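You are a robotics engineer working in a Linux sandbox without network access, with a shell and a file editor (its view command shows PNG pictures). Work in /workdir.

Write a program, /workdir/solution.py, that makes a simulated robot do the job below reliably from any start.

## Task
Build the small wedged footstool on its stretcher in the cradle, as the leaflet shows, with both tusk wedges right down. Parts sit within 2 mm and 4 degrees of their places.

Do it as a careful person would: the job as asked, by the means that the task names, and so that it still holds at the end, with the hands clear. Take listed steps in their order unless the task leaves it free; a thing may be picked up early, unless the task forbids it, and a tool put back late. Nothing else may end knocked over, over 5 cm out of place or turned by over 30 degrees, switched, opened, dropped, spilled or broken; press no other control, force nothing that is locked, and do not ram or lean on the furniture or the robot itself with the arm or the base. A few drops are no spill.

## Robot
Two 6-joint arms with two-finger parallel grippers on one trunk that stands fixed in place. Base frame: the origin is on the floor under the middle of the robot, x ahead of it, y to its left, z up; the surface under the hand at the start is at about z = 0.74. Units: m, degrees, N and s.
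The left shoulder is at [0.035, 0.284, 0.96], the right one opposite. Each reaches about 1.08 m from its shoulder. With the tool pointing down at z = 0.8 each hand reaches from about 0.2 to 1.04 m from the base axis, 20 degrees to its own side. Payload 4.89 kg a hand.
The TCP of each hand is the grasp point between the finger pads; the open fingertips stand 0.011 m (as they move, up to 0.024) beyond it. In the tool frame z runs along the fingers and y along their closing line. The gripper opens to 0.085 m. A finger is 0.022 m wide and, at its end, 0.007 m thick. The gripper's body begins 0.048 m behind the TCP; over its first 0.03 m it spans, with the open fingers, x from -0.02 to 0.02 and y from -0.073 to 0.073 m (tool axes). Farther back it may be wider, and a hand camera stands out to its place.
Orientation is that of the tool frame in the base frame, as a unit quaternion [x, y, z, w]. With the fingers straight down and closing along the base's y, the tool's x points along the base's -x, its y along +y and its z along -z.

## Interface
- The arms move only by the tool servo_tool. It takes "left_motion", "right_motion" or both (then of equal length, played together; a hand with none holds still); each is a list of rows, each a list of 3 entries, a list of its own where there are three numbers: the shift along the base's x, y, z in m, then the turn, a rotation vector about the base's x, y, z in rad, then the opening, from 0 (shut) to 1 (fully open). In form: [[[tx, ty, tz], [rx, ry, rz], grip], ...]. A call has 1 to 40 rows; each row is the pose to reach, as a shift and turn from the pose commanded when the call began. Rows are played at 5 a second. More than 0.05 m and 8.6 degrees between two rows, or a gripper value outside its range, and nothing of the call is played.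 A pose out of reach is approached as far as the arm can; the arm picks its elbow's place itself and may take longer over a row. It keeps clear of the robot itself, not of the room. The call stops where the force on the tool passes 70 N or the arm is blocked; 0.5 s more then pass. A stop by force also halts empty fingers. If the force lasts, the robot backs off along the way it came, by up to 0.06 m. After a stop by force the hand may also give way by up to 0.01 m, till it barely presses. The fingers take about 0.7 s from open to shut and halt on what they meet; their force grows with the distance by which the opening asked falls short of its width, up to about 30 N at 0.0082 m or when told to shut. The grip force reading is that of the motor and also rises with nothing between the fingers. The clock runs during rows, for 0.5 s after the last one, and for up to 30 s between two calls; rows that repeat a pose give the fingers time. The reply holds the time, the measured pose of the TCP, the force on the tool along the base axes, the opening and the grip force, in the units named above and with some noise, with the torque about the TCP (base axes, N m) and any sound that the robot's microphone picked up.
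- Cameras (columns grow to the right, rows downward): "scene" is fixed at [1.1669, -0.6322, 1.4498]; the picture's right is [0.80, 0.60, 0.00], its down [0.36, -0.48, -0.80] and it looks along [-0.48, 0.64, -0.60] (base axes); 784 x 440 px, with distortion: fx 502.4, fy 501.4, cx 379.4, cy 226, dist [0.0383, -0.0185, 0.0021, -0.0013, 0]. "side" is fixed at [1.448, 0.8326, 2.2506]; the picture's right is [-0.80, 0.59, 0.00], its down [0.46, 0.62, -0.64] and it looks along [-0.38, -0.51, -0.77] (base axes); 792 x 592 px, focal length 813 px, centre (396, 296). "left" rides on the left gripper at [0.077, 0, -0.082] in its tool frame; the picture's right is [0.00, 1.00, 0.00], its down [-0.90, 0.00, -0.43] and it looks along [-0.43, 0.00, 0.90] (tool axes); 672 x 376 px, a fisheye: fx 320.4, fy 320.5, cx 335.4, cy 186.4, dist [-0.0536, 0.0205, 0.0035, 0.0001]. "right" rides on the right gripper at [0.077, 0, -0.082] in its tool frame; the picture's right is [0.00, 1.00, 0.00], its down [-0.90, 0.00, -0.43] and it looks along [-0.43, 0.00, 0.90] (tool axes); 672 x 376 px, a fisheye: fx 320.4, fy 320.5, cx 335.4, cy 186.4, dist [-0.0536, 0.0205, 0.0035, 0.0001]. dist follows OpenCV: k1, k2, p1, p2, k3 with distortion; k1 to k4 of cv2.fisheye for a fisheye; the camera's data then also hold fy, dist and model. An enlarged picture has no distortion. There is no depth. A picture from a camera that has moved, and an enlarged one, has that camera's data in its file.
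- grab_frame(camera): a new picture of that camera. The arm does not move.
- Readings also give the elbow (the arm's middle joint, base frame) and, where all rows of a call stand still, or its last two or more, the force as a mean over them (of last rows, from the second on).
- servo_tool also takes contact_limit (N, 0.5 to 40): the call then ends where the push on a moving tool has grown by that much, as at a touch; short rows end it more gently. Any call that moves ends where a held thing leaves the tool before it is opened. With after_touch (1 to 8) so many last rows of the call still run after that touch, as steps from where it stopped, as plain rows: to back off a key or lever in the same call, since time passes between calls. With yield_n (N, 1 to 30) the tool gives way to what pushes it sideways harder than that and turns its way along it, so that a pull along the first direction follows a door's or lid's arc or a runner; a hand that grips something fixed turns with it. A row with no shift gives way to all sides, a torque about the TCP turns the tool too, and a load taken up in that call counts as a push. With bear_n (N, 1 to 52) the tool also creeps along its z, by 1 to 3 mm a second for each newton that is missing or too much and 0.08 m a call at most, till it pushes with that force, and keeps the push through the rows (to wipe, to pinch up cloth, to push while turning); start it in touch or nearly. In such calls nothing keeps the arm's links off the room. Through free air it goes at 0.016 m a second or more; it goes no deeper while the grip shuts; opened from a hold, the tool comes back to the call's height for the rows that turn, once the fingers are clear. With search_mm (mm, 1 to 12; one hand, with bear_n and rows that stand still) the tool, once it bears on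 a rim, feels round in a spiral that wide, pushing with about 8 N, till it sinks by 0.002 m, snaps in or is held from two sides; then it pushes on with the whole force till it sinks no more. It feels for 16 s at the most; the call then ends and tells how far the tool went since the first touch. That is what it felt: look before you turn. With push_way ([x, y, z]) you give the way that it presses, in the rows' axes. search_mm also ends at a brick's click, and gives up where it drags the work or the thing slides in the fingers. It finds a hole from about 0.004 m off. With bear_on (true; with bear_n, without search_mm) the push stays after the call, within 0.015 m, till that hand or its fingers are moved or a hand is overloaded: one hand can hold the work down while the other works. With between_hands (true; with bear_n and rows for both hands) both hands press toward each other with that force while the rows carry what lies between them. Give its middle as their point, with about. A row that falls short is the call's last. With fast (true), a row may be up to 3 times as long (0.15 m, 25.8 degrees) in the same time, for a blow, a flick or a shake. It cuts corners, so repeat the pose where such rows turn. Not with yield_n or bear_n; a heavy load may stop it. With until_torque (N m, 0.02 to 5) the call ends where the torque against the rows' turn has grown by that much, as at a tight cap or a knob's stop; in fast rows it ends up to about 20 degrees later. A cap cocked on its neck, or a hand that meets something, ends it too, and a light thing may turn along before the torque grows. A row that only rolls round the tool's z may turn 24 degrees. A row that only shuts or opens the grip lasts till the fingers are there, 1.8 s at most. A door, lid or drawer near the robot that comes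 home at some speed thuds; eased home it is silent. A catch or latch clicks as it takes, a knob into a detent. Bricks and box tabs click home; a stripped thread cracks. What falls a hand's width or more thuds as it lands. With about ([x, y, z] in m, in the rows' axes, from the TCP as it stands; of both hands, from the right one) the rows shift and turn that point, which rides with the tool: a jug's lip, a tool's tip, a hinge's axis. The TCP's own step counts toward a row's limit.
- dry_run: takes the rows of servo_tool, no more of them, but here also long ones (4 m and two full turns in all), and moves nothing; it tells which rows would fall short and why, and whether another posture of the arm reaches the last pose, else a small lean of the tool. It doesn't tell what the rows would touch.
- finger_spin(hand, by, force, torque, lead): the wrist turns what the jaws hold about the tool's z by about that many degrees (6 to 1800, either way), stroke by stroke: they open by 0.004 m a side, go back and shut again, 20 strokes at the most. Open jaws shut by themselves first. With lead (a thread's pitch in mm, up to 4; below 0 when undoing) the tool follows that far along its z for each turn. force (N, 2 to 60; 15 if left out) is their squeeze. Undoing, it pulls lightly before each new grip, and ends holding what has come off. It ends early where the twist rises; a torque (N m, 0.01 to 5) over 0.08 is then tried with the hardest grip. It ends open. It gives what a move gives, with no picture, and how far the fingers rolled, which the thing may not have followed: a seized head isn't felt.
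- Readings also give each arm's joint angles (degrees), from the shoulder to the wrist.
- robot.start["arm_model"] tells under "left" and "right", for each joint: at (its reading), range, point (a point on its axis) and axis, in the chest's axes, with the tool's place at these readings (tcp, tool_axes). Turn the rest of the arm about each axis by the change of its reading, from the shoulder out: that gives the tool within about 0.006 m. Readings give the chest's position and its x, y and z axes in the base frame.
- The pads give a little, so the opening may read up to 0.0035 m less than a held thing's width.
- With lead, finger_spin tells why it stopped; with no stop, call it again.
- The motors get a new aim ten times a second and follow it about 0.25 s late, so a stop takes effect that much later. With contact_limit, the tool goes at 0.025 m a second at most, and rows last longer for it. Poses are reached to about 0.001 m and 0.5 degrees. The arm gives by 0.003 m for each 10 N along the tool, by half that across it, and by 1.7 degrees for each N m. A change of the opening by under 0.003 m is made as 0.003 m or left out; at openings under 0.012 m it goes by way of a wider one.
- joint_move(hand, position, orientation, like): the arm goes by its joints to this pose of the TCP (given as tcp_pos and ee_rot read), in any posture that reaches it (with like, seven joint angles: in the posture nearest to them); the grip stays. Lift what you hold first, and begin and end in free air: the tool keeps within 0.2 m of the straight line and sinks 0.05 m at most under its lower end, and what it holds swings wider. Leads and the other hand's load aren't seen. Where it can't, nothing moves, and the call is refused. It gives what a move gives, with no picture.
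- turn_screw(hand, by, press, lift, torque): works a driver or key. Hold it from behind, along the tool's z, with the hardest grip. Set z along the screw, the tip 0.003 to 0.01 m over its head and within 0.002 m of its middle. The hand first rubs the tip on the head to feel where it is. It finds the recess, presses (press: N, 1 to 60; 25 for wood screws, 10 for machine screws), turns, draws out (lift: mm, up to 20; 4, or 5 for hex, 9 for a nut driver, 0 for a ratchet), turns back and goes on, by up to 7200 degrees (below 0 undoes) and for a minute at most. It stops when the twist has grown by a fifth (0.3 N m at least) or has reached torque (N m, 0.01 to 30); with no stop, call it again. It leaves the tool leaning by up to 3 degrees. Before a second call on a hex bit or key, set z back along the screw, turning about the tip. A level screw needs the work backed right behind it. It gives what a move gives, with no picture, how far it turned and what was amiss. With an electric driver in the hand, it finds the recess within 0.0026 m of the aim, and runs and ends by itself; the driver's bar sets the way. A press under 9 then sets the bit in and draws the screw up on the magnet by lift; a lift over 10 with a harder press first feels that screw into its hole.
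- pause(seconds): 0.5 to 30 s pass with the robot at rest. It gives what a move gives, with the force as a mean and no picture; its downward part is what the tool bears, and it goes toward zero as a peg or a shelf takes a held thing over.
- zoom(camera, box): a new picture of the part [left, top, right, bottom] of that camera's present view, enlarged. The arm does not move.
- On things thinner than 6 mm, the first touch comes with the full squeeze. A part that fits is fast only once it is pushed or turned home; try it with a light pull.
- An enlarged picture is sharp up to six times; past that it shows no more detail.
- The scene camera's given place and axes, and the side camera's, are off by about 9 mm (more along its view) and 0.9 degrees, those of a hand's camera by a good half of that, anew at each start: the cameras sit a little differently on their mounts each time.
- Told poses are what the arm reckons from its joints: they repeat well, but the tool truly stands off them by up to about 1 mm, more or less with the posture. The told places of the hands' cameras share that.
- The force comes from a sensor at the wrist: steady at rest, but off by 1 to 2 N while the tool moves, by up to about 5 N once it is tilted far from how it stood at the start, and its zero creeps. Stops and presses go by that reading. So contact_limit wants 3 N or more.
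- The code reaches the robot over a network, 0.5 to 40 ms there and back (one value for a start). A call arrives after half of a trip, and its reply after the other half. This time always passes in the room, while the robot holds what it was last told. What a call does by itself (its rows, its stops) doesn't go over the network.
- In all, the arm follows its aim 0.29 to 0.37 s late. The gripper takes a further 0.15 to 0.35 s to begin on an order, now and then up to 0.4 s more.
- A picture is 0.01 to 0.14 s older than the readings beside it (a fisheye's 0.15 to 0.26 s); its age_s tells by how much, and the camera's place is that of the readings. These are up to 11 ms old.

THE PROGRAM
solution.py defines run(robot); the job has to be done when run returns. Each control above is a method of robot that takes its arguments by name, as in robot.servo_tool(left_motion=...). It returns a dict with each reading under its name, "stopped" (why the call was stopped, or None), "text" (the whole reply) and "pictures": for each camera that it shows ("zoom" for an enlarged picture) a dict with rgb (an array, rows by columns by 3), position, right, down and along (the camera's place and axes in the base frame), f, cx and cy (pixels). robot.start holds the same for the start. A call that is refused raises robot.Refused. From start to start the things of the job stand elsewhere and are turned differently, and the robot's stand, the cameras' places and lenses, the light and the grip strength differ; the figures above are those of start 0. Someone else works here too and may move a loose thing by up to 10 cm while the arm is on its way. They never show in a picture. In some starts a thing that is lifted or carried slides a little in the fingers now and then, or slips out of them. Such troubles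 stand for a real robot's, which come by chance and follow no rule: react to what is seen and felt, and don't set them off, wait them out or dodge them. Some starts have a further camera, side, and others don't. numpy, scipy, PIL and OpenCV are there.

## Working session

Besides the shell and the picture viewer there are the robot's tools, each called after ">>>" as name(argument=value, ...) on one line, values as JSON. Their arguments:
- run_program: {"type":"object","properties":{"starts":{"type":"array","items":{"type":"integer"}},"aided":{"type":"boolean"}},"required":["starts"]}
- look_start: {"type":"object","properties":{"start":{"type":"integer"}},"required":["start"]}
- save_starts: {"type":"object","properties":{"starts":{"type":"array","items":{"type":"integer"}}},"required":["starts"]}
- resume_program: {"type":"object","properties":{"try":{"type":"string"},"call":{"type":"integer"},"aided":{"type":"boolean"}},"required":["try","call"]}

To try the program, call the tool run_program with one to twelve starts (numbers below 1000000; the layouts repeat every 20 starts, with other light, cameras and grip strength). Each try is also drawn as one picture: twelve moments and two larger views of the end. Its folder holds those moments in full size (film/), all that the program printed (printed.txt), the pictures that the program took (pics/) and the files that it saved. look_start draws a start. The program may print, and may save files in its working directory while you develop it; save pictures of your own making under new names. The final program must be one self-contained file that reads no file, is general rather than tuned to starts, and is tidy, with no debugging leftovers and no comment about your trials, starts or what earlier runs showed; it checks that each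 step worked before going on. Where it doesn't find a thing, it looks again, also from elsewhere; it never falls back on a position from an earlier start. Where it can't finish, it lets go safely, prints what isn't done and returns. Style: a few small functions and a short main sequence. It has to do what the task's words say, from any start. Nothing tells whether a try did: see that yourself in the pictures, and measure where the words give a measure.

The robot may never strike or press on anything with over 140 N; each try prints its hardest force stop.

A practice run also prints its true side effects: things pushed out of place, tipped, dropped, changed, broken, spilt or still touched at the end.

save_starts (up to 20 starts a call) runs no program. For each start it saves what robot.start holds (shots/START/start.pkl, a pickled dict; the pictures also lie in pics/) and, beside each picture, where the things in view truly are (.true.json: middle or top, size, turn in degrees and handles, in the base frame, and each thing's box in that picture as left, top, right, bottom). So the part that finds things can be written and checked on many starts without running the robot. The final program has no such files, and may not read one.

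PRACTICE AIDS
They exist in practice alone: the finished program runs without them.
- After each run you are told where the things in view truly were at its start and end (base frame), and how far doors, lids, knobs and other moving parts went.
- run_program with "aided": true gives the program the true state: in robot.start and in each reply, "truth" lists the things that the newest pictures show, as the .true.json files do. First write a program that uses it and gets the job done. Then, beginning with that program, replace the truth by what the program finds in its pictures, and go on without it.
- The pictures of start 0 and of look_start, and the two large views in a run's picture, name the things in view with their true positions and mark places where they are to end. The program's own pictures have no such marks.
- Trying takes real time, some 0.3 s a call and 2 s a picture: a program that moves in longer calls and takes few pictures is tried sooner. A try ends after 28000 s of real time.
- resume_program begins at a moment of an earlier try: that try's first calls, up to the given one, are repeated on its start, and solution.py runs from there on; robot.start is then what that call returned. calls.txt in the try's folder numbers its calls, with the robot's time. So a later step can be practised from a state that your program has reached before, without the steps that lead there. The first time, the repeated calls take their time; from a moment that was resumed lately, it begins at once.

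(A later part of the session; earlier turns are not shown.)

```bash
cd /workdir; python3 -c "
import pickle,json,glob
for s in range(20):
    d=pickle.load(open(f'shots/{s}/start.pkl','rb'))
    print('==',s,d['left_tcp_pos'],d['right_tcp_pos'],d['chest position'],d['pictures']['scene']['position'],d['pictures']['scene']['f'],d['pictures']['scene']['rgb'].shape,d['pictures']['left']['f'],d['pictures']['left']['rgb'].shape, d['pictures']['left'].get('model'))
    seen={}
    for f in glob.glob(f'shots/{s}/pics/*.true.json'):
        t=json.load(open(f))
        for o in (t if isinstance(t,list) else t['things']):
            o.pop('box',None)
            seen[json.dumps(o)]=1
    for k in sorted(seen): print('  ',k)
"
```

```text
== 0 [0.5236, 0.2002, 1.1111] [0.5193, -0.2114, 1.1337] [-0.0, -0.0, 0.9599] [ 1.1669 -0.6322  1.4498] 502.4 (440, 784, 3) 320.4 (376, 672, 3) fisheye
   {"name": "footstool leaflet", "centre": [0.475, -0.025, 0.873], "size": [0.42, 0.193, 0.265], "yaw": 90.0, "tilt": 0, "foot_top_z": [0.74, 1.005]}
   {"name": "stool end", "centre": [0.655, 0.26, 0.826], "size": [0.018, 0.12, 0.148], "yaw": -180.0, "tilt": 0, "foot_top_z": [0.752, 0.9]}
   {"name": "stool end", "centre": [0.68, -0.295, 0.826], "size": [0.018, 0.12, 0.148], "yaw": 90.0, "tilt": 0, "foot_top_z": [0.752, 0.9]}
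   {"name": "stool seat", "centre": [0.805, 0.265, 0.772], "size": [0.24, 0.124, 0.016], "yaw": 90.0, "tilt": 0, "foot_top_z": [0.764, 0.78]}
   {"name": "stool stretcher", "centre": [0.74, -0.03, 0.828], "size": [0.256, 0.024, 0.048], "yaw": 90.0, "tilt": 0, "foot_top_z": [0.804, 0.852]}
   {"name": "tusk wedge", "centre": [0.84, -0.26, 0.788], "size": [0.019, 0.016, 0.067], "yaw": 90.0, "tilt": 0, "foot_top_z": [0.755, 0.822]}
   {"name": "tusk wedge", "centre": [0.84, -0.32, 0.788], "size": [0.019, 0.016, 0.067], "yaw": 90.0, "tilt": 0, "foot_top_z": [0.755, 0.822]}
== 1 [0.5726, 0.2978, 1.0727] [0.5245, -0.1972, 1.1059] [0.0001, -0.0001, 0.9601] [ 1.2851 -0.4627  1.9871] 600.8 (440, 784, 3) 320.4 (376, 672, 3) fisheye
   {"name": "footstool leaflet", "centre": [0.522, 0.07, 0.873], "size": [0.42, 0.193, 0.265], "yaw": 90.0, "tilt": 0, "foot_top_z": [0.74, 1.005]}
   {"name": "stool end", "centre": [0.705, 0.36, 0.826], "size": [0.018, 0.12, 0.148], "yaw": -180.0, "tilt": 0, "foot_top_z": [0.752, 0.9]}
   {"name": "stool end", "centre": [0.73, -0.195, 0.826], "size": [0.018, 0.12, 0.148], "yaw": 90.0, "tilt": 0, "foot_top_z": [0.752, 0.9]}
   {"name": "stool seat", "centre": [0.855, 0.365, 0.772], "size": [0.24, 0.124, 0.016], "yaw": 90.0, "tilt": 0, "foot_top_z": [0.764, 0.78]}
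   {"name": "stool stretcher", "centre": [0.79, 0.07, 0.828], "size": [0.256, 0.024, 0.048], "yaw": 90.0, "tilt": 0, "foot_top_z": [0.804, 0.852]}
   {"name": "tusk wedge", "centre": [0.89, -0.16, 0.788], "size": [0.019, 0.016, 0.067], "yaw": 90.0, "tilt": 0, "foot_top_z": [0.755, 0.822]}
   {"name": "tusk wedge", "centre": [0.89, -0.22, 0.788], "size": [0.019, 0.016, 0.067], "yaw": 90.0, "tilt": 0, "foot_top_z": [0.755, 0.822]}
== 2 [0.5821, 0.1994, 1.1121] [0.5553, -0.3026, 1.1498] [0.0002, 0.0, 0.96] [ 1.4724 -0.6204  1.8193] 604.3 (440, 784, 3) 320.4 (376, 672, 3) fisheye
   {"name": "footstool leaflet", "centre": [0.473, -0.008, 0.873], "size": [0.42, 0.193, 0.265], "yaw": 90.0, "tilt": 0, "foot_top_z": [0.74, 1.005]}
   {"name": "stool end", "centre": [0.655, 0.26, 0.826], "size": [0.018, 0.12, 0.148], "yaw": -180.0, "tilt": 0, "foot_top_z": [0.752, 0.9]}
   {"name": "stool end", "centre": [0.68, -0.295, 0.826], "size": [0.018, 0.12, 0.148], "yaw": 90.0, "tilt": 0, "foot_top_z": [0.752, 0.9]}
   {"name": "stool seat", "centre": [0.805, 0.265, 0.772], "size": [0.24, 0.124, 0.016], "yaw": 90.0, "tilt": 0, "foot_top_z": [0.764, 0.78]}
   {"name": "stool stretcher", "centre": [0.74, -0.03, 0.828], "size": [0.256, 0.024, 0.048], "yaw": 90.0, "tilt": 0, "foot_top_z": [0.804, 0.852]}
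   {"name": "tusk wedge", "centre": [0.84, -0.26, 0.788], "size": [0.019, 0.016, 0.067], "yaw": 90.0, "tilt": 0, "foot_top_z": [0.755, 0.822]}
   {"name": "tusk wedge", "centre": [0.84, -0.32, 0.788], "size": [0.019, 0.016, 0.067], "yaw": 90.0, "tilt": 0, "foot_top_z": [0.755, 0.822]}
== 3 [0.5182, 0.2155, 1.1076] [0.4882, -0.2748, 1.0914] [-0.0001, -0.0002, 0.96] [1.0868 0.5263 1.6972] 452.0 (440, 784, 3) 320.4 (376, 672, 3) fisheye
   {"name": "footstool leaflet", "centre": [0.527, -0.034, 0.873], "size": [0.42, 0.193, 0.265], "yaw": 90.0, "tilt": 0, "foot_top_z": [0.74, 1.005]}
   {"name": "stool end", "centre": [0.705, 0.26, 0.826], "size": [0.018, 0.12, 0.148], "yaw": -180.0, "tilt": 0, "foot_top_z": [0.752, 0.9]}
   {"name": "stool end", "centre": [0.73, -0.295, 0.826], "size": [0.018, 0.12, 0.148], "yaw": 90.0, "tilt": 0, "foot_top_z": [0.752, 0.9]}
   {"name": "stool seat", "centre": [0.855, 0.265, 0.772], "size": [0.24, 0.124, 0.016], "yaw": 90.0, "tilt": 0, "foot_top_z": [0.764, 0.78]}
   {"name": "tusk wedge", "centre": [0.89, -0.26, 0.788], "size": [0.019, 0.016, 0.067], "yaw": 90.0, "tilt": 0, "foot_top_z": [0.755, 0.822]}
   {"name": "tusk wedge", "centre": [0.89, -0.32, 0.788], "size": [0.019, 0.016, 0.067], "yaw": 90.0, "tilt": 0, "foot_top_z": [0.755, 0.822]}
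== 4 [0.5117, 0.2279, 1.1463] [0.5615, -0.2466, 1.156] [0.0, -0.0, 0.9601] [ 1.4709 -0.8417  1.6087] 604.3 (440, 784, 3) 320.4 (376, 672, 3) fisheye
   {"name": "footstool leaflet", "centre": [0.572, 0.02, 0.873], "size": [0.42, 0.193, 0.265], "yaw": 90.0, "tilt": 0, "foot_top_z": [0.74, 1.005]}
   {"name": "stool end", "centre": [0.755, 0.31, 0.826], "size": [0.018, 0.12, 0.148], "yaw": -180.0, "tilt": 0, "foot_top_z": [0.752, 0.9]}
   {"name": "stool end", "centre": [0.78, -0.245, 0.826], "size": [0.018, 0.12, 0.148], "yaw": 90.0, "tilt": 0, "foot_top_z": [0.752, 0.9]}
   {"name": "stool seat", "centre": [0.905, 0.315, 0.772], "size": [0.24, 0.124, 0.016], "yaw": 90.0, "tilt": 0, "foot_top_z": [0.764, 0.78]}
   {"name": "tusk wedge", "centre": [0.94, -0.21, 0.788], "size": [0.019, 0.016, 0.067], "yaw": 90.0, "tilt": 0, "foot_top_z": [0.755, 0.822]}
   {"name": "tusk wedge", "centre": [0.94, -0.27, 0.788], "size": [0.019, 0.016, 0.067], "yaw": 90.0, "tilt": 0, "foot_top_z": [0.755, 0.822]}
== 5 [0.5438, 0.1361, 1.1097] [0.536, -0.3826, 1.1435] [-0.0, 0.0001, 0.9599] [1.1024 0.4458 1.7405] 425.8 (440, 784, 3) 320.4 (376, 672, 3) fisheye
   {"name": "footstool leaflet", "centre": [0.522, -0.08, 0.873], "size": [0.42, 0.193, 0.265], "yaw": 90.0, "tilt": 0, "foot_top_z": [0.74, 1.005]}
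   {"name": "stool end", "centre": [0.705, 0.21, 0.826], "size": [0.018, 0.12, 0.148], "yaw": -180.0, "tilt": 0, "foot_top_z": [0.752, 0.9]}
   {"name": "stool end", "centre": [0.73, -0.345, 0.826], "size": [0.018, 0.12, 0.148], "yaw": 90.0, "tilt": 0, "foot_top_z": [0.752, 0.9]}
   {"name": "stool seat", "centre": [0.855, 0.215, 0.772], "size": [0.24, 0.124, 0.016], "yaw": 90.0, "tilt": 0, "foot_top_z": [0.764, 0.78]}
   {"name": "stool stretcher", "centre": [0.79, -0.08, 0.828], "size": [0.256, 0.024, 0.048], "yaw": 90.0, "tilt": 0, "foot_top_z": [0.804, 0.852]}
   {"name": "tusk wedge", "centre": [0.89, -0.31, 0.788], "size": [0.019, 0.016, 0.067], "yaw": 90.0, "tilt": 0, "foot_top_z": [0.755, 0.822]}
   {"name": "tusk wedge", "centre": [0.89, -0.37, 0.788], "size": [0.019, 0.016, 0.067], "yaw": 90.0, "tilt": 0, "foot_top_z": [0.755, 0.822]}
== 6 [0.5439, 0.1379, 1.0646] [0.5033, -0.248, 1.127] [-0.0001, 0.0001, 0.9599] [ 1.063  -0.6137  1.5427] 469.9 (440, 784, 3) 320.4 (376, 672, 3) fisheye
   {"name": "footstool jig board", "centre": [0.76, -0.03, 0.783], "size": [0.86, 0.34, 0.086], "yaw": 90.0, "tilt": 0, "foot_top_z": [0.74, 0.826]}
   {"name": "footstool leaflet", "centre": [0.472, -0.03, 0.873], "size": [0.42, 0.193, 0.265], "yaw": 90.0, "tilt": 0, "foot_top_z": [0.74, 1.005]}
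   {"name": "stool end", "centre": [0.655, 0.26, 0.826], "size": [0.018, 0.12, 0.148], "yaw": -180.0, "tilt": 0, "foot_top_z": [0.752, 0.9]}
   {"name": "stool end", "centre": [0.68, -0.295, 0.826], "size": [0.018, 0.12, 0.148], "yaw": 90.0, "tilt": 0, "foot_top_z": [0.752, 0.9]}
   {"name": "stool seat", "centre": [0.805, 0.265, 0.772], "size": [0.24, 0.124, 0.016], "yaw": 90.0, "tilt": 0, "foot_top_z": [0.764, 0.78]}
   {"name": "stool stretcher", "centre": [0.74, -0.03, 0.828], "size": [0.256, 0.024, 0.048], "yaw": 90.0, "tilt": 0, "foot_top_z": [0.804, 0.852]}
   {"name": "tusk wedge", "centre": [0.84, -0.26, 0.788], "size": [0.019, 0.016, 0.067], "yaw": 90.0, "tilt": 0, "foot_top_z": [0.755, 0.822]}
   {"name": "tusk wedge", "centre": [0.84, -0.32, 0.788], "size": [0.019, 0.016, 0.067], "yaw": 90.0, "tilt": 0, "foot_top_z": [0.755, 0.822]}
== 7 [0.5497, 0.1095, 1.069] [0.4888, -0.2744, 1.1679] [0.0, 0.0, 0.9597] [ 1.347  -0.5921  1.4592] 541.8 (440, 784, 3) 320.4 (376, 672, 3) fisheye
   {"name": "footstool leaflet", "centre": [0.522, -0.08, 0.873], "size": [0.42, 0.193, 0.265], "yaw": 90.0, "tilt": 0, "foot_top_z": [0.74, 1.005]}
   {"name": "stool end", "centre": [0.705, 0.21, 0.826], "size": [0.018, 0.12, 0.148], "yaw": -180.0, "tilt": 0, "foot_top_z": [0.752, 0.9]}
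   {"name": "stool end", "centre": [0.73, -0.345, 0.826], "size": [0.018, 0.12, 0.148], "yaw": 90.0, "tilt": 0, "foot_top_z": [0.752, 0.9]}
   {"name": "stool seat", "centre": [0.855, 0.215, 0.772], "size": [0.24, 0.124, 0.016], "yaw": 90.0, "tilt": 0, "foot_top_z": [0.764, 0.78]}
   {"name": "stool stretcher", "centre": [0.79, -0.08, 0.828], "size": [0.256, 0.024, 0.048], "yaw": 90.0, "tilt": 0, "foot_top_z": [0.804, 0.852]}
   {"name": "tusk wedge", "centre": [0.89, -0.31, 0.788], "size": [0.019, 0.016, 0.067], "yaw": 90.0, "tilt": 0, "foot_top_z": [0.755, 0.822]}
   {"name": "tusk wedge", "centre": [0.89, -0.37, 0.788], "size": [0.019, 0.016, 0.067], "yaw": 90.0, "tilt": 0, "foot_top_z": [0.755, 0.822]}
== 8 [0.532, 0.1782, 1.1232] [0.6079, -0.3259, 1.105] [-0.0, -0.0002, 0.96] [ 1.1122 -0.5403  1.587 ] 422.4 (440, 784, 3) 320.4 (376, 672, 3) fisheye
   {"name": "footstool leaflet", "centre": [0.472, -0.03, 0.873], "size": [0.42, 0.193, 0.265], "yaw": 90.0, "tilt": 0, "foot_top_z": [0.74, 1.005]}
   {"name": "stool end", "centre": [0.655, 0.26, 0.826], "size": [0.018, 0.12, 0.148], "yaw": -180.0, "tilt": 0, "foot_top_z": [0.752, 0.9]}
   {"name": "stool end", "centre": [0.68, -0.295, 0.826], "size": [0.018, 0.12, 0.148], "yaw": 90.0, "tilt": 0, "foot_top_z": [0.752, 0.9]}
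   {"name": "stool seat", "centre": [0.805, 0.265, 0.772], "size": [0.24, 0.124, 0.016], "yaw": 90.0, "tilt": 0, "foot_top_z": [0.764, 0.78]}
   {"name": "stool stretcher", "centre": [0.74, -0.03, 0.828], "size": [0.256, 0.024, 0.048], "yaw": 90.0, "tilt": 0, "foot_top_z": [0.804, 0.852]}
   {"name": "tusk wedge", "centre": [0.84, -0.26, 0.788], "size": [0.019, 0.016, 0.067], "yaw": 90.0, "tilt": 0, "foot_top_z": [0.755, 0.822]}
   {"name": "tusk wedge", "centre": [0.84, -0.32, 0.788], "size": [0.019, 0.016, 0.067], "yaw": 90.0, "tilt": 0, "foot_top_z": [0.755, 0.822]}
== 9 [0.5507, 0.1057, 1.1331] [0.5398, -0.272, 1.1216] [0.0001, 0.0001, 0.9601] [1.2876 0.4021 1.6316] 490.3 (440, 784, 3) 320.4 (376, 672, 3) fisheye
   {"name": "footstool leaflet", "centre": [0.522, -0.08, 0.873], "size": [0.42, 0.193, 0.265], "yaw": 90.0, "tilt": 0, "foot_top_z": [0.74, 1.005]}
   {"name": "stool end", "centre": [0.705, 0.21, 0.826], "size": [0.018, 0.12, 0.148], "yaw": -180.0, "tilt": 0, "foot_top_z": [0.752, 0.9]}
   {"name": "stool end", "centre": [0.73, -0.345, 0.826], "size": [0.018, 0.12, 0.148], "yaw": 90.0, "tilt": 0, "foot_top_z": [0.752, 0.9]}
   {"name": "stool seat", "centre": [0.855, 0.215, 0.772], "size": [0.24, 0.124, 0.016], "yaw": 90.0, "tilt": 0, "foot_top_z": [0.764, 0.78]}
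   {"name": "stool stretcher", "centre": [0.79, -0.08, 0.828], "size": [0.256, 0.024, 0.048], "yaw": 90.0, "tilt": 0, "foot_top_z": [0.804, 0.852]}
   {"name": "tusk wedge", "centre": [0.89, -0.31, 0.788], "size": [0.019, 0.016, 0.067], "yaw": 90.0, "tilt": 0, "foot_top_z": [0.755, 0.822]}
   {"name": "tusk wedge", "centre": [0.89, -0.37, 0.788], "size": [0.019, 0.016, 0.067], "yaw": 90.0, "tilt": 0, "foot_top_z": [0.755, 0.822]}
== 10 [0.513, 0.2261, 1.1407] [0.5334, -0.3027, 1.1114] [-0.0, 0.0002, 0.9601] [ 1.0678 -0.5507  1.6019] 396.5 (440, 784, 3) 320.4 (376, 672, 3) fisheye
   {"name": "footstool leaflet", "centre": [0.472, -0.03, 0.873], "size": [0.42, 0.193, 0.265], "yaw": 90.0, "tilt": 0, "foot_top_z": [0.74, 1.005]}
   {"name": "stool end", "centre": [0.655, 0.26, 0.826], "size": [0.018, 0.12, 0.148], "yaw": -180.0, "tilt": 0, "foot_top_z": [0.752, 0.9]}
   {"name": "stool end", "centre": [0.68, -0.295, 0.826], "size": [0.018, 0.12, 0.148], "yaw": 90.0, "tilt": 0, "foot_top_z": [0.752, 0.9]}
   {"name": "stool seat", "centre": [0.805, 0.265, 0.772], "size": [0.24, 0.124, 0.016], "yaw": 90.0, "tilt": 0, "foot_top_z": [0.764, 0.78]}
   {"name": "stool stretcher", "centre": [0.74, -0.03, 0.828], "size": [0.256, 0.024, 0.048], "yaw": 90.0, "tilt": 0, "foot_top_z": [0.804, 0.852]}
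   {"name": "tusk wedge", "centre": [0.84, -0.26, 0.788], "size": [0.019, 0.016, 0.067], "yaw": 90.0, "tilt": 0, "foot_top_z": [0.755, 0.822]}
   {"name": "tusk wedge", "centre": [0.84, -0.32, 0.788], "size": [0.019, 0.016, 0.067], "yaw": 90.0, "tilt": 0, "foot_top_z": [0.755, 0.822]}
== 11 [0.5433, 0.1372, 1.0609] [0.5765, -0.3711, 1.1188] [0.0, 0.0001, 0.9599] [1.4153 0.9608 2.1917] 604.3 (440, 784, 3) 320.4 (376, 672, 3) fisheye
   {"name": "footstool jig board", "centre": [0.76, -0.03, 0.783], "size": [0.86, 0.34, 0.086], "yaw": 90.0, "tilt": 0, "foot_top_z": [0.74, 0.826]}
   {"name": "footstool leaflet", "centre": [0.472, -0.03, 0.873], "size": [0.42, 0.193, 0.265], "yaw": 90.0, "tilt": 0, "foot_top_z": [0.74, 1.005]}
   {"name": "stool end", "centre": [0.655, 0.26, 0.826], "size": [0.018, 0.12, 0.148], "yaw": -180.0, "tilt": 0, "foot_top_z": [0.752, 0.9]}
   {"name": "stool end", "centre": [0.68, -0.295, 0.826], "size": [0.018, 0.12, 0.148], "yaw": 90.0, "tilt": 0, "foot_top_z": [0.752, 0.9]}
   {"name": "stool seat", "centre": [0.805, 0.265, 0.772], "size": [0.24, 0.124, 0.016], "yaw": 90.0, "tilt": 0, "foot_top_z": [0.764, 0.78]}
   {"name": "stool stretcher", "centre": [0.74, -0.03, 0.828], "size": [0.256, 0.024, 0.048], "yaw": 90.0, "tilt": 0, "foot_top_z": [0.804, 0.852]}
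   {"name": "tusk wedge", "centre": [0.84, -0.26, 0.788], "size": [0.019, 0.016, 0.067], "yaw": 90.0, "tilt": 0, "foot_top_z": [0.755, 0.822]}
   {"name": "tusk wedge", "centre": [0.84, -0.32, 0.788], "size": [0.019, 0.016, 0.067], "yaw": 90.0, "tilt": 0, "foot_top_z": [0.755, 0.822]}
== 12 [0.6382, 0.2653, 1.0649] [0.4981, -0.2584, 1.1543] [-0.0001, 0.0001, 0.9601] [ 1.1897 -0.6405  1.427 ] 529.0 (440, 784, 3) 320.4 (376, 672, 3) fisheye
   {"name": "footstool leaflet", "centre": [0.472, -0.03, 0.873], "size": [0.42, 0.193, 0.265], "yaw": 90.0, "tilt": 0, "foot_top_z": [0.74, 1.005]}
   {"name": "stool end", "centre": [0.655, 0.26, 0.826], "size": [0.018, 0.12, 0.148], "yaw": -180.0, "tilt": 0, "foot_top_z": [0.752, 0.9]}
   {"name": "stool end", "centre": [0.68, -0.295, 0.826], "size": [0.018, 0.12, 0.148], "yaw": 90.0, "tilt": 0, "foot_top_z": [0.752, 0.9]}
   {"name": "stool seat", "centre": [0.805, 0.265, 0.772], "size": [0.24, 0.124, 0.016], "yaw": 90.0, "tilt": 0, "foot_top_z": [0.764, 0.78]}
   {"name": "stool stretcher", "centre": [0.74, -0.03, 0.828], "size": [0.256, 0.024, 0.048], "yaw": 90.0, "tilt": 0, "foot_top_z": [0.804, 0.852]}
   {"name": "tusk wedge", "centre": [0.84, -0.26, 0.788], "size": [0.019, 0.016, 0.067], "yaw": 90.0, "tilt": 0, "foot_top_z": [0.755, 0.822]}
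   {"name": "tusk wedge", "centre": [0.84, -0.32, 0.788], "size": [0.019, 0.016, 0.067], "yaw": 90.0, "tilt": 0, "foot_top_z": [0.755, 0.822]}
== 13 [0.5321, 0.1768, 1.1302] [0.4996, -0.2534, 1.138] [0.0001, -0.0002, 0.9601] [ 1.2734 -0.6842  1.8814] 604.3 (440, 784, 3) 320.4 (376, 672, 3) fisheye
   {"name": "footstool leaflet", "centre": [0.472, -0.03, 0.873], "size": [0.42, 0.193, 0.265], "yaw": 90.0, "tilt": 0, "foot_top_z": [0.74, 1.005]}
   {"name": "stool end", "centre": [0.655, 0.26, 0.826], "size": [0.018, 0.12, 0.148], "yaw": -180.0, "tilt": 0, "foot_top_z": [0.752, 0.9]}
   {"name": "stool end", "centre": [0.68, -0.295, 0.826], "size": [0.018, 0.12, 0.148], "yaw": 90.0, "tilt": 0, "foot_top_z": [0.752, 0.9]}
   {"name": "stool seat", "centre": [0.805, 0.265, 0.772], "size": [0.24, 0.124, 0.016], "yaw": 90.0, "tilt": 0, "foot_top_z": [0.764, 0.78]}
   {"name": "stool stretcher", "centre": [0.74, -0.03, 0.828], "size": [0.256, 0.024, 0.048], "yaw": 90.0, "tilt": 0, "foot_top_z": [0.804, 0.852]}
   {"name": "tusk wedge", "centre": [0.84, -0.26, 0.788], "size": [0.019, 0.016, 0.067], "yaw": 90.0, "tilt": 0, "foot_top_z": [0.755, 0.822]}
   {"name": "tusk wedge", "centre": [0.84, -0.32, 0.788], "size": [0.019, 0.016, 0.067], "yaw": 90.0, "tilt": 0, "foot_top_z": [0.755, 0.822]}
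== 14 [0.5319, 0.1772, 1.1456] [0.68, -0.3525, 1.0662] [0.0001, -0.0002, 0.9601] [1.1327 0.6322 1.5129] 487.2 (440, 784, 3) 320.4 (376, 672, 3) fisheye
   {"name": "footstool leaflet", "centre": [0.472, -0.03, 0.873], "size": [0.42, 0.193, 0.265], "yaw": 90.0, "tilt": 0, "foot_top_z": [0.74, 1.005]}
   {"name": "stool end", "centre": [0.655, 0.26, 0.826], "size": [0.018, 0.12, 0.148], "yaw": -180.0, "tilt": 0, "foot_top_z": [0.752, 0.9]}
   {"name": "stool end", "centre": [0.68, -0.295, 0.826], "size": [0.018, 0.12, 0.148], "yaw": 90.0, "tilt": 0, "foot_top_z": [0.752, 0.9]}
   {"name": "stool seat", "centre": [0.805, 0.265, 0.772], "size": [0.24, 0.124, 0.016], "yaw": 90.0, "tilt": 0, "foot_top_z": [0.764, 0.78]}
   {"name": "stool stretcher", "centre": [0.74, -0.03, 0.828], "size": [0.256, 0.024, 0.048], "yaw": 90.0, "tilt": 0, "foot_top_z": [0.804, 0.852]}
   {"name": "tusk wedge", "centre": [0.84, -0.26, 0.788], "size": [0.019, 0.016, 0.067], "yaw": 90.0, "tilt": 0, "foot_top_z": [0.755, 0.822]}
   {"name": "tusk wedge", "centre": [0.84, -0.32, 0.788], "size": [0.019, 0.016, 0.067], "yaw": 90.0, "tilt": 0, "foot_top_z": [0.755, 0.822]}
== 15 [0.5247, 0.1974, 1.0704] [0.6429, -0.353, 1.0883] [-0.0002, -0.0001, 0.96] [ 1.0049 -0.5545  1.6165] 435.8 (440, 784, 3) 320.4 (376, 672, 3) fisheye
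   {"name": "footstool leaflet", "centre": [0.472, -0.03, 0.873], "size": [0.42, 0.193, 0.265], "yaw": 90.0, "tilt": 0, "foot_top_z": [0.74, 1.005]}
   {"name": "stool end", "centre": [0.655, 0.26, 0.826], "size": [0.018, 0.12, 0.148], "yaw": -180.0, "tilt": 0, "foot_top_z": [0.752, 0.9]}
   {"name": "stool end", "centre": [0.68, -0.295, 0.826], "size": [0.018, 0.12, 0.148], "yaw": 90.0, "tilt": 0, "foot_top_z": [0.752, 0.9]}
   {"name": "stool seat", "centre": [0.805, 0.265, 0.772], "size": [0.24, 0.124, 0.016], "yaw": 90.0, "tilt": 0, "foot_top_z": [0.764, 0.78]}
   {"name": "stool stretcher", "centre": [0.74, -0.03, 0.828], "size": [0.256, 0.024, 0.048], "yaw": 90.0, "tilt": 0, "foot_top_z": [0.804, 0.852]}
   {"name": "tusk wedge", "centre": [0.84, -0.26, 0.788], "size": [0.019, 0.016, 0.067], "yaw": 90.0, "tilt": 0, "foot_top_z": [0.755, 0.822]}
   {"name": "tusk wedge", "centre": [0.84, -0.32, 0.788], "size": [0.019, 0.016, 0.067], "yaw": 90.0, "tilt": 0, "foot_top_z": [0.755, 0.822]}
== 16 [0.5395, 0.1513, 1.1565] [0.6334, -0.3953, 1.1252] [-0.0002, 0.0001, 0.96] [ 1.1794 -0.6615  1.459 ] 504.0 (440, 784, 3) 320.4 (376, 672, 3) fisheye
   {"name": "footstool leaflet", "centre": [0.472, -0.03, 0.873], "size": [0.42, 0.193, 0.265], "yaw": 90.0, "tilt": 0, "foot_top_z": [0.74, 1.005]}
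   {"name": "stool end", "centre": [0.655, 0.26, 0.826], "size": [0.018, 0.12, 0.148], "yaw": -180.0, "tilt": 0, "foot_top_z": [0.752, 0.9]}
   {"name": "stool end", "centre": [0.68, -0.295, 0.826], "size": [0.018, 0.12, 0.148], "yaw": 90.0, "tilt": 0, "foot_top_z": [0.752, 0.9]}
   {"name": "stool seat", "centre": [0.805, 0.265, 0.772], "size": [0.24, 0.124, 0.016], "yaw": 90.0, "tilt": 0, "foot_top_z": [0.764, 0.78]}
   {"name": "stool stretcher", "centre": [0.74, -0.03, 0.828], "size": [0.256, 0.024, 0.048], "yaw": 90.0, "tilt": 0, "foot_top_z": [0.804, 0.852]}
   {"name": "tusk wedge", "centre": [0.84, -0.26, 0.788], "size": [0.019, 0.016, 0.067], "yaw": 90.0, "tilt": 0, "foot_top_z": [0.755, 0.822]}
   {"name": "tusk wedge", "centre": [0.84, -0.32, 0.788], "size": [0.019, 0.016, 0.067], "yaw": 90.0, "tilt": 0, "foot_top_z": [0.755, 0.822]}
== 17 [0.5441, 0.1339, 1.1459] [0.5847, -0.326, 1.0805] [0.0001, 0.0002, 0.9599] [ 1.2988 -0.8792  1.6588] 604.3 (440, 784, 3) 320.4 (376, 672, 3) fisheye
   {"name": "footstool leaflet", "centre": [0.472, -0.03, 0.873], "size": [0.42, 0.193, 0.265], "yaw": 90.0, "tilt": 0, "foot_top_z": [0.74, 1.005]}
   {"name": "stool end", "centre": [0.655, 0.26, 0.826], "size": [0.018, 0.12, 0.148], "yaw": -180.0, "tilt": 0, "foot_top_z": [0.752, 0.9]}
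   {"name": "stool end", "centre": [0.68, -0.295, 0.826], "size": [0.018, 0.12, 0.148], "yaw": 90.0, "tilt": 0, "foot_top_z": [0.752, 0.9]}
   {"name": "stool seat", "centre": [0.805, 0.265, 0.772], "size": [0.24, 0.124, 0.016], "yaw": 90.0, "tilt": 0, "foot_top_z": [0.764, 0.78]}
   {"name": "stool stretcher", "centre": [0.74, -0.03, 0.828], "size": [0.256, 0.024, 0.048], "yaw": 90.0, "tilt": 0, "foot_top_z": [0.804, 0.852]}
   {"name": "tusk wedge", "centre": [0.84, -0.26, 0.788], "size": [0.019, 0.016, 0.067], "yaw": 90.0, "tilt": 0, "foot_top_z": [0.755, 0.822]}
   {"name": "tusk wedge", "centre": [0.84, -0.32, 0.788], "size": [0.019, 0.016, 0.067], "yaw": 90.0, "tilt": 0, "foot_top_z": [0.755, 0.822]}
== 18 [0.5384, 0.1574, 1.0715] [0.4919, -0.2687, 1.1504] [0.0001, -0.0002, 0.9599] [ 1.2964 -0.577   1.4105] 561.8 (440, 784, 3) 320.4 (376, 672, 3) fisheye
   {"name": "footstool jig board", "centre": [0.76, -0.03, 0.783], "size": [0.86, 0.34, 0.086], "yaw": 90.0, "tilt": 0, "foot_top_z": [0.74, 0.826]}
   {"name": "footstool leaflet", "centre": [0.472, -0.03, 0.873], "size": [0.42, 0.193, 0.265], "yaw": 90.0, "tilt": 0, "foot_top_z": [0.74, 1.005]}
   {"name": "stool end", "centre": [0.655, 0.26, 0.826], "size": [0.018, 0.12, 0.148], "yaw": -180.0, "tilt": 0, "foot_top_z": [0.752, 0.9]}
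   {"name": "stool end", "centre": [0.68, -0.295, 0.826], "size": [0.018, 0.12, 0.148], "yaw": 90.0, "tilt": 0, "foot_top_z": [0.752, 0.9]}
   {"name": "stool seat", "centre": [0.805, 0.265, 0.772], "size": [0.24, 0.124, 0.016], "yaw": 90.0, "tilt": 0, "foot_top_z": [0.764, 0.78]}
   {"name": "stool stretcher", "centre": [0.74, -0.03, 0.828], "size": [0.256, 0.024, 0.048], "yaw": 90.0, "tilt": 0, "foot_top_z": [0.804, 0.852]}
   {"name": "tusk wedge", "centre": [0.84, -0.26, 0.788], "size": [0.019, 0.016, 0.067], "yaw": 90.0, "tilt": 0, "foot_top_z": [0.755, 0.822]}
   {"name": "tusk wedge", "centre": [0.84, -0.32, 0.788], "size": [0.019, 0.016, 0.067], "yaw": 90.0, "tilt": 0, "foot_top_z": [0.755, 0.822]}
== 19 [0.6075, 0.2401, 1.0843] [0.6175, -0.3074, 1.0717] [-0.0001, 0.0, 0.9599] [1.1422 0.6437 1.5136] 492.3 (440, 784, 3) 320.4 (376, 672, 3) fisheye
   {"name": "footstool jig board", "centre": [0.76, -0.03, 0.783], "size": [0.86, 0.34, 0.086], "yaw": 90.0, "tilt": 0, "foot_top_z": [0.74, 0.826]}
   {"name": "footstool leaflet", "centre": [0.472, -0.03, 0.873], "size": [0.42, 0.193, 0.265], "yaw": 90.0, "tilt": 0, "foot_top_z": [0.74, 1.005]}
   {"name": "stool end", "centre": [0.655, 0.26, 0.826], "size": [0.018, 0.12, 0.148], "yaw": -180.0, "tilt": 0, "foot_top_z": [0.752, 0.9]}
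   {"name": "stool end", "centre": [0.68, -0.295, 0.826], "size": [0.018, 0.12, 0.148], "yaw": 90.0, "tilt": 0, "foot_top_z": [0.752, 0.9]}
   {"name": "stool seat", "centre": [0.805, 0.265, 0.772], "size": [0.24, 0.124, 0.016], "yaw": 90.0, "tilt": 0, "foot_top_z": [0.764, 0.78]}
   {"name": "stool stretcher", "centre": [0.74, -0.03, 0.828], "size": [0.256, 0.024, 0.048], "yaw": 90.0, "tilt": 0, "foot_top_z": [0.804, 0.852]}
   {"name": "tusk wedge", "centre": [0.84, -0.26, 0.788], "size": [0.019, 0.016, 0.067], "yaw": 90.0, "tilt": 0, "foot_top_z": [0.755, 0.822]}
   {"name": "tusk wedge", "centre": [0.84, -0.32, 0.788], "size": [0.019, 0.016, 0.067], "yaw": 90.0, "tilt": 0, "foot_top_z": [0.755, 0.822]}
```

```bash
cd /workdir; mkdir -p tmp; python3 -c "
import cv2,numpy as np
for cam in ['scene','left','right']:
    ims=[cv2.resize(cv2.imread(f'shots/{s}/pics/000_{cam}.png'),(490,275),interpolation=cv2.INTER_AREA) for s in range(20)]
    cv2.imwrite(f'tmp/all_{cam}.jpg',np.vstack([np.hstack(ims[i*4:i*4+4]) for i in range(5)]))
"
cat > solution.py <<'E'
def run(robot):
    r=robot.zoom(camera='scene',box=[160,85,385,305])
    print({k:(v if k!='rgb' else v.shape) for k,v in r['pictures']['zoom'].items()})
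    print(r['text'])
    robot.zoom(camera='scene',box=[165,130,285,230])
    robot.zoom(camera='scene',box=[250,90,370,190])
    robot.zoom(camera='scene',box=[200,190,320,300])
    robot.zoom(camera='scene',box=[270,150,385,260])
    robot.zoom(camera='scene',box=[320,205,440,305])
    robot.zoom(camera='scene',box=[200,270,320,380])
    robot.zoom(camera='scene',box=[285,340,385,435])
    robot.zoom(camera='scene',box=[395,135,535,265])
    robot.zoom(camera='side',box=[420,140,620,360])
    robot.zoom(camera='side',box=[370,260,480,370])
    robot.zoom(camera='side',box=[410,340,580,510])
    robot.zoom(camera='side',box=[290,190,410,310])
E
```

```text
(no output)
```

View /workdir/tmp/all_scene.jpg

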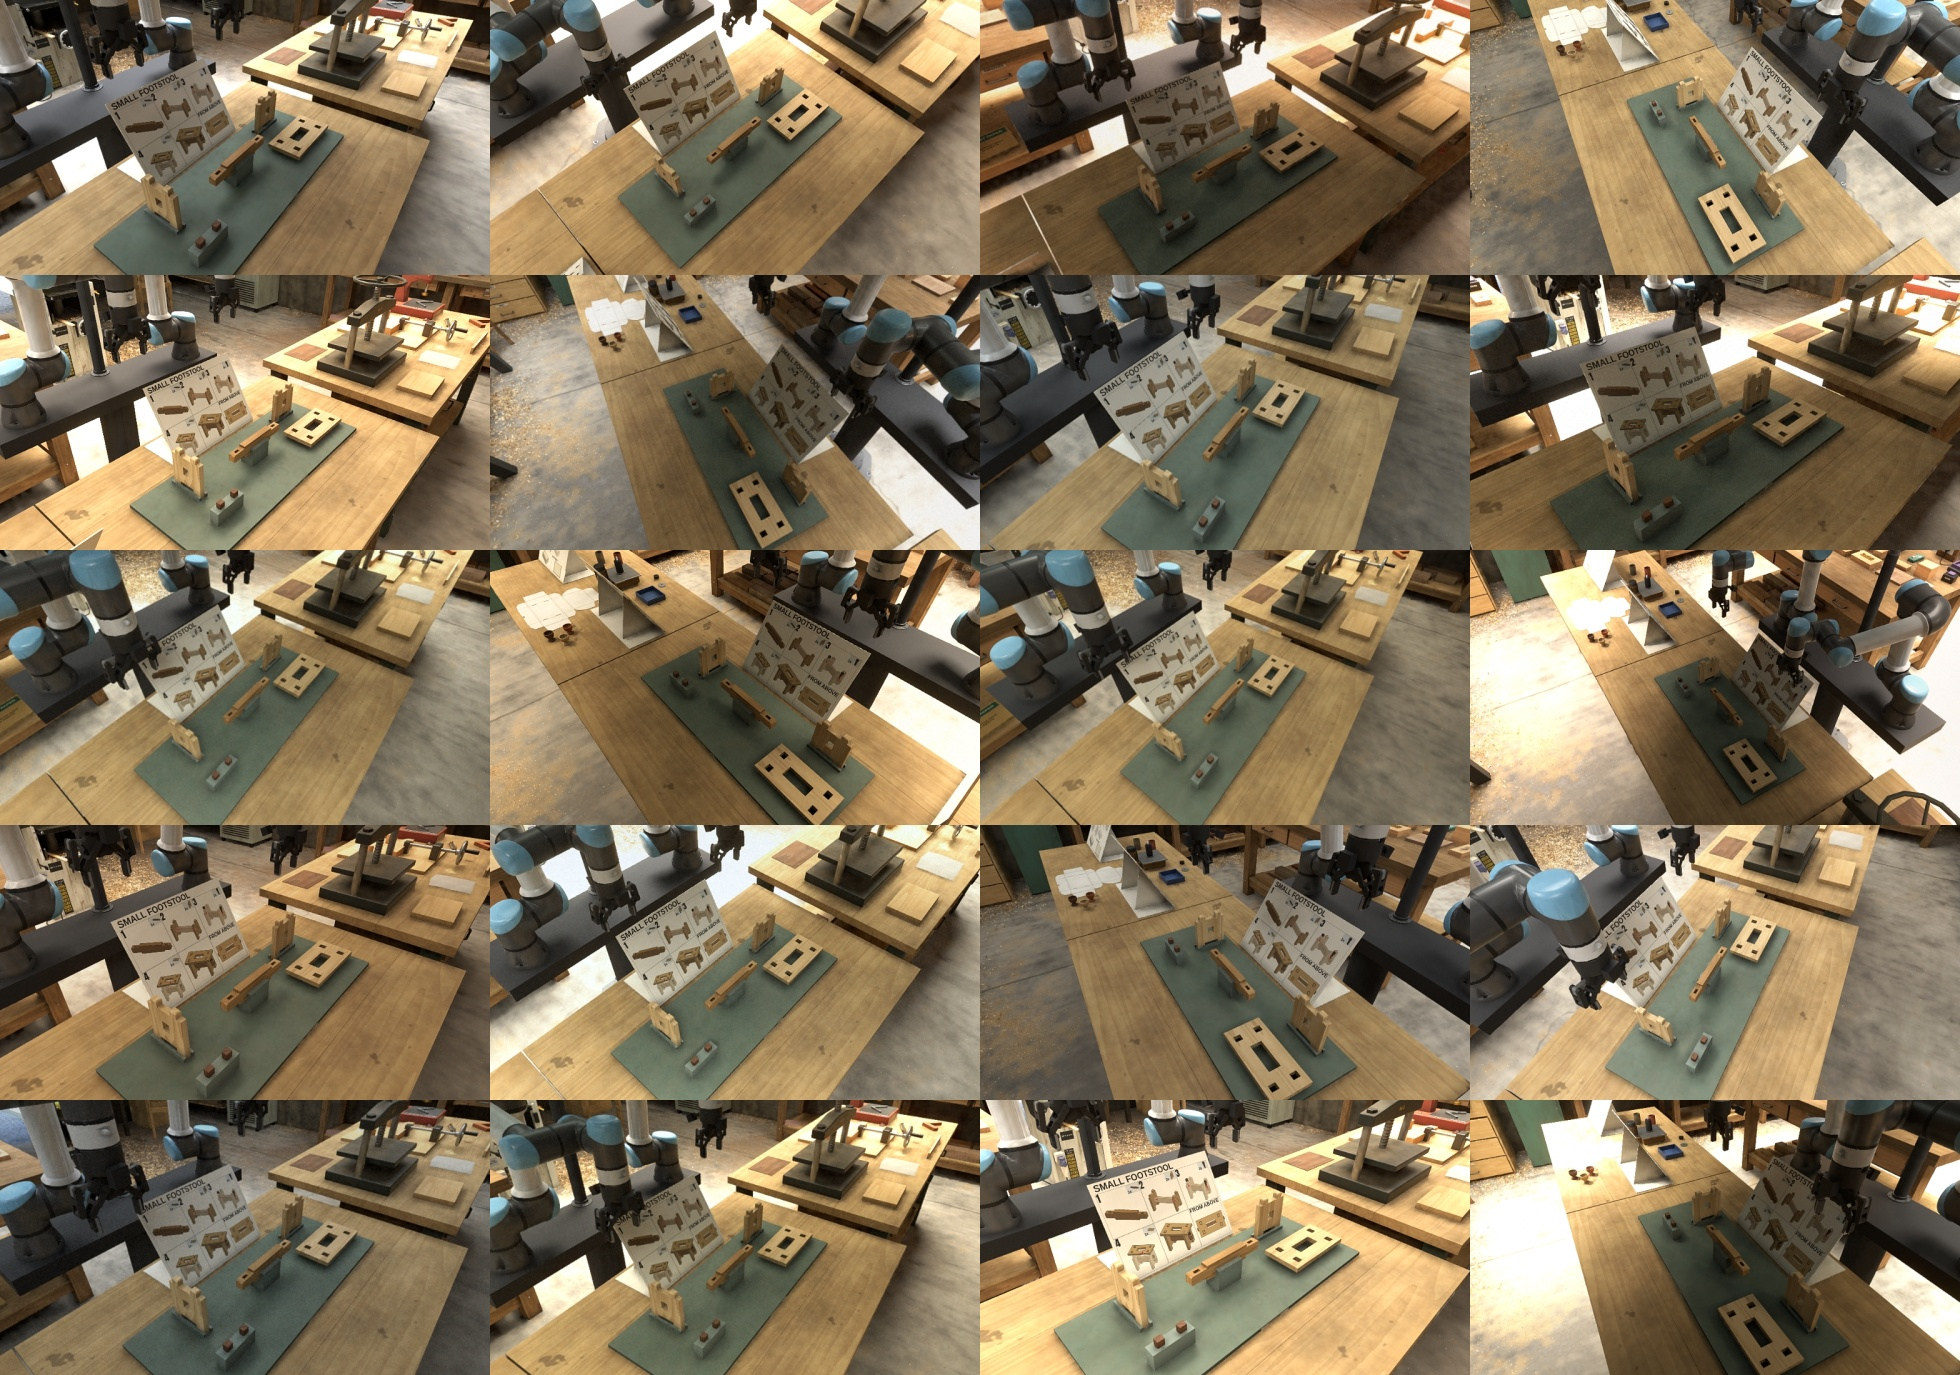

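>>> run_program(starts=[0], aided=true)

```text
start 0: the program ran to its end; ended at 0 s after 13 calls; force stops 0; side effects: none; picture: runs/002_start0/film.png
truly, at the start (base frame, m): stool end middle [0.68, -0.295, 0.826], turned 90.0 degrees; stool end middle [0.655, 0.26, 0.826], turned -180.0 degrees; tusk wedge middle [0.84, -0.32, 0.788], turned 90.0 degrees; tusk wedge middle [0.84, -0.26, 0.788], turned 90.0 degrees; stool seat middle [0.805, 0.265, 0.772], turned 90.0 degrees; footstool leaflet middle [0.475, -0.025, 0.873], turned 90.0 degrees; stool stretcher middle [0.74, -0.03, 0.828], turned 90.0 degrees
truly, at the end (base frame, m): stool end middle [0.68, -0.295, 0.826], turned 90.0 degrees; stool end middle [0.655, 0.26, 0.826], turned -180.0 degrees; tusk wedge middle [0.84, -0.32, 0.788], turned 90.0 degrees; tusk wedge middle [0.84, -0.26, 0.788], turned 90.0 degrees; stool seat middle [0.805, 0.265, 0.772], turned 90.0 degrees; footstool leaflet middle [0.475, -0.025, 0.873], turned 90.0 degrees; stool stretcher middle [0.74, -0.03, 0.828], turned 90.0 degrees
{'position': array([ 1.1669, -0.6322,  1.4498]), 'right': array([0.7998, 0.6002, 0.    ]), 'down': array([ 0.3627, -0.4833, -0.7968]), 'along': array([-0.4782,  0.6373, -0.6043]), 'f': 1011.7, 'cx': 605.3, 'cy': 284.2, 'age_s': 0.034, 'rgb': (443, 784, 3)}
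2.01 times; it has an f, cx and cy of its own
```

```bash
cd /workdir; ls -R runs/002_start0; cat runs/002_start0/calls.txt; python3 -c "
import cv2,numpy as np,glob
fs=sorted(glob.glob('runs/002_start0/pics/*zoom*.png'))
print(fs)
ims=[cv2.imread(f) for f in fs]
print([i.shape for i in ims])
r=lambda i:cv2.resize(i,(784,443))
cv2.imwrite('tmp/a.png',np.vstack([np.hstack([r(ims[1]),r(ims[2])]),np.hstack([r(ims[3]),r(ims[4])])]))
cv2.imwrite('tmp/b.png',np.vstack([np.hstack([r(ims[5]),r(ims[6])]),np.hstack([r(ims[7]),r(ims[8])])]))
r=lambda i:cv2.resize(i,(792,592))
cv2.imwrite('tmp/c.png',np.vstack([np.hstack([r(ims[9]),r(ims[10])]),np.hstack([r(ims[11]),r(ims[12])])]))
"
```

```text
runs/002_start0:
calls.txt
film
film.png
pics
printed.txt
solution.py

runs/002_start0/film:
00_0s.png
01_0s.png
02_0s.png
03_0s.png
04_0s.png
05_0s.png
06_0s.png
07_0s.png
08_0s.png
09_0s.png
10_0s.png
11_0s.png

runs/002_start0/pics:
000_left.json
000_left.png
000_right.json
000_right.png
000_scene.json
000_scene.png
000_side.json
000_side.png
001_zoom.json
001_zoom.png
002_zoom.json
002_zoom.png
003_zoom.json
003_zoom.png
004_zoom.json
004_zoom.png
005_zoom.json
005_zoom.png
006_zoom.json
006_zoom.png
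007_zoom.json
007_zoom.png
008_zoom.json
008_zoom.png
009_zoom.json
009_zoom.png
010_zoom.json
010_zoom.png
011_zoom.json
011_zoom.png
012_zoom.json
012_zoom.png
013_zoom.json
013_zoom.png
1 0.1 s zoom
2 0.1 s zoom
3 0.1 s zoom
4 0.1 s zoom
5 0.1 s zoom
6 0.2 s zoom
7 0.2 s zoom
8 0.2 s zoom
9 0.2 s zoom
10 0.3 s zoom
11 0.3 s zoom
12 0.3 s zoom
13 0.3 s zoom
['runs/002_start0/pics/001_zoom.png', 'runs/002_start0/pics/002_zoom.png', 'runs/002_start0/pics/003_zoom.png', 'runs/002_start0/pics/004_zoom.png', 'runs/002_start0/pics/005_zoom.png', 'runs/002_start0/pics/006_zoom.png', 'runs/002_start0/pics/007_zoom.png', 'runs/002_start0/pics/008_zoom.png', 'runs/002_start0/pics/009_zoom.png', 'runs/002_start0/pics/010_zoom.png', 'runs/002_start0/pics/011_zoom.png', 'runs/002_start0/pics/012_zoom.png', 'runs/002_start0/pics/013_zoom.png']
[(443, 784, 3), (443, 784, 3), (443, 784, 3), (443, 784, 3), (443, 784, 3), (443, 784, 3), (443, 784, 3), (443, 784, 3), (443, 784, 3), (592, 792, 3), (592, 792, 3), (592, 792, 3), (592, 792, 3)]
```

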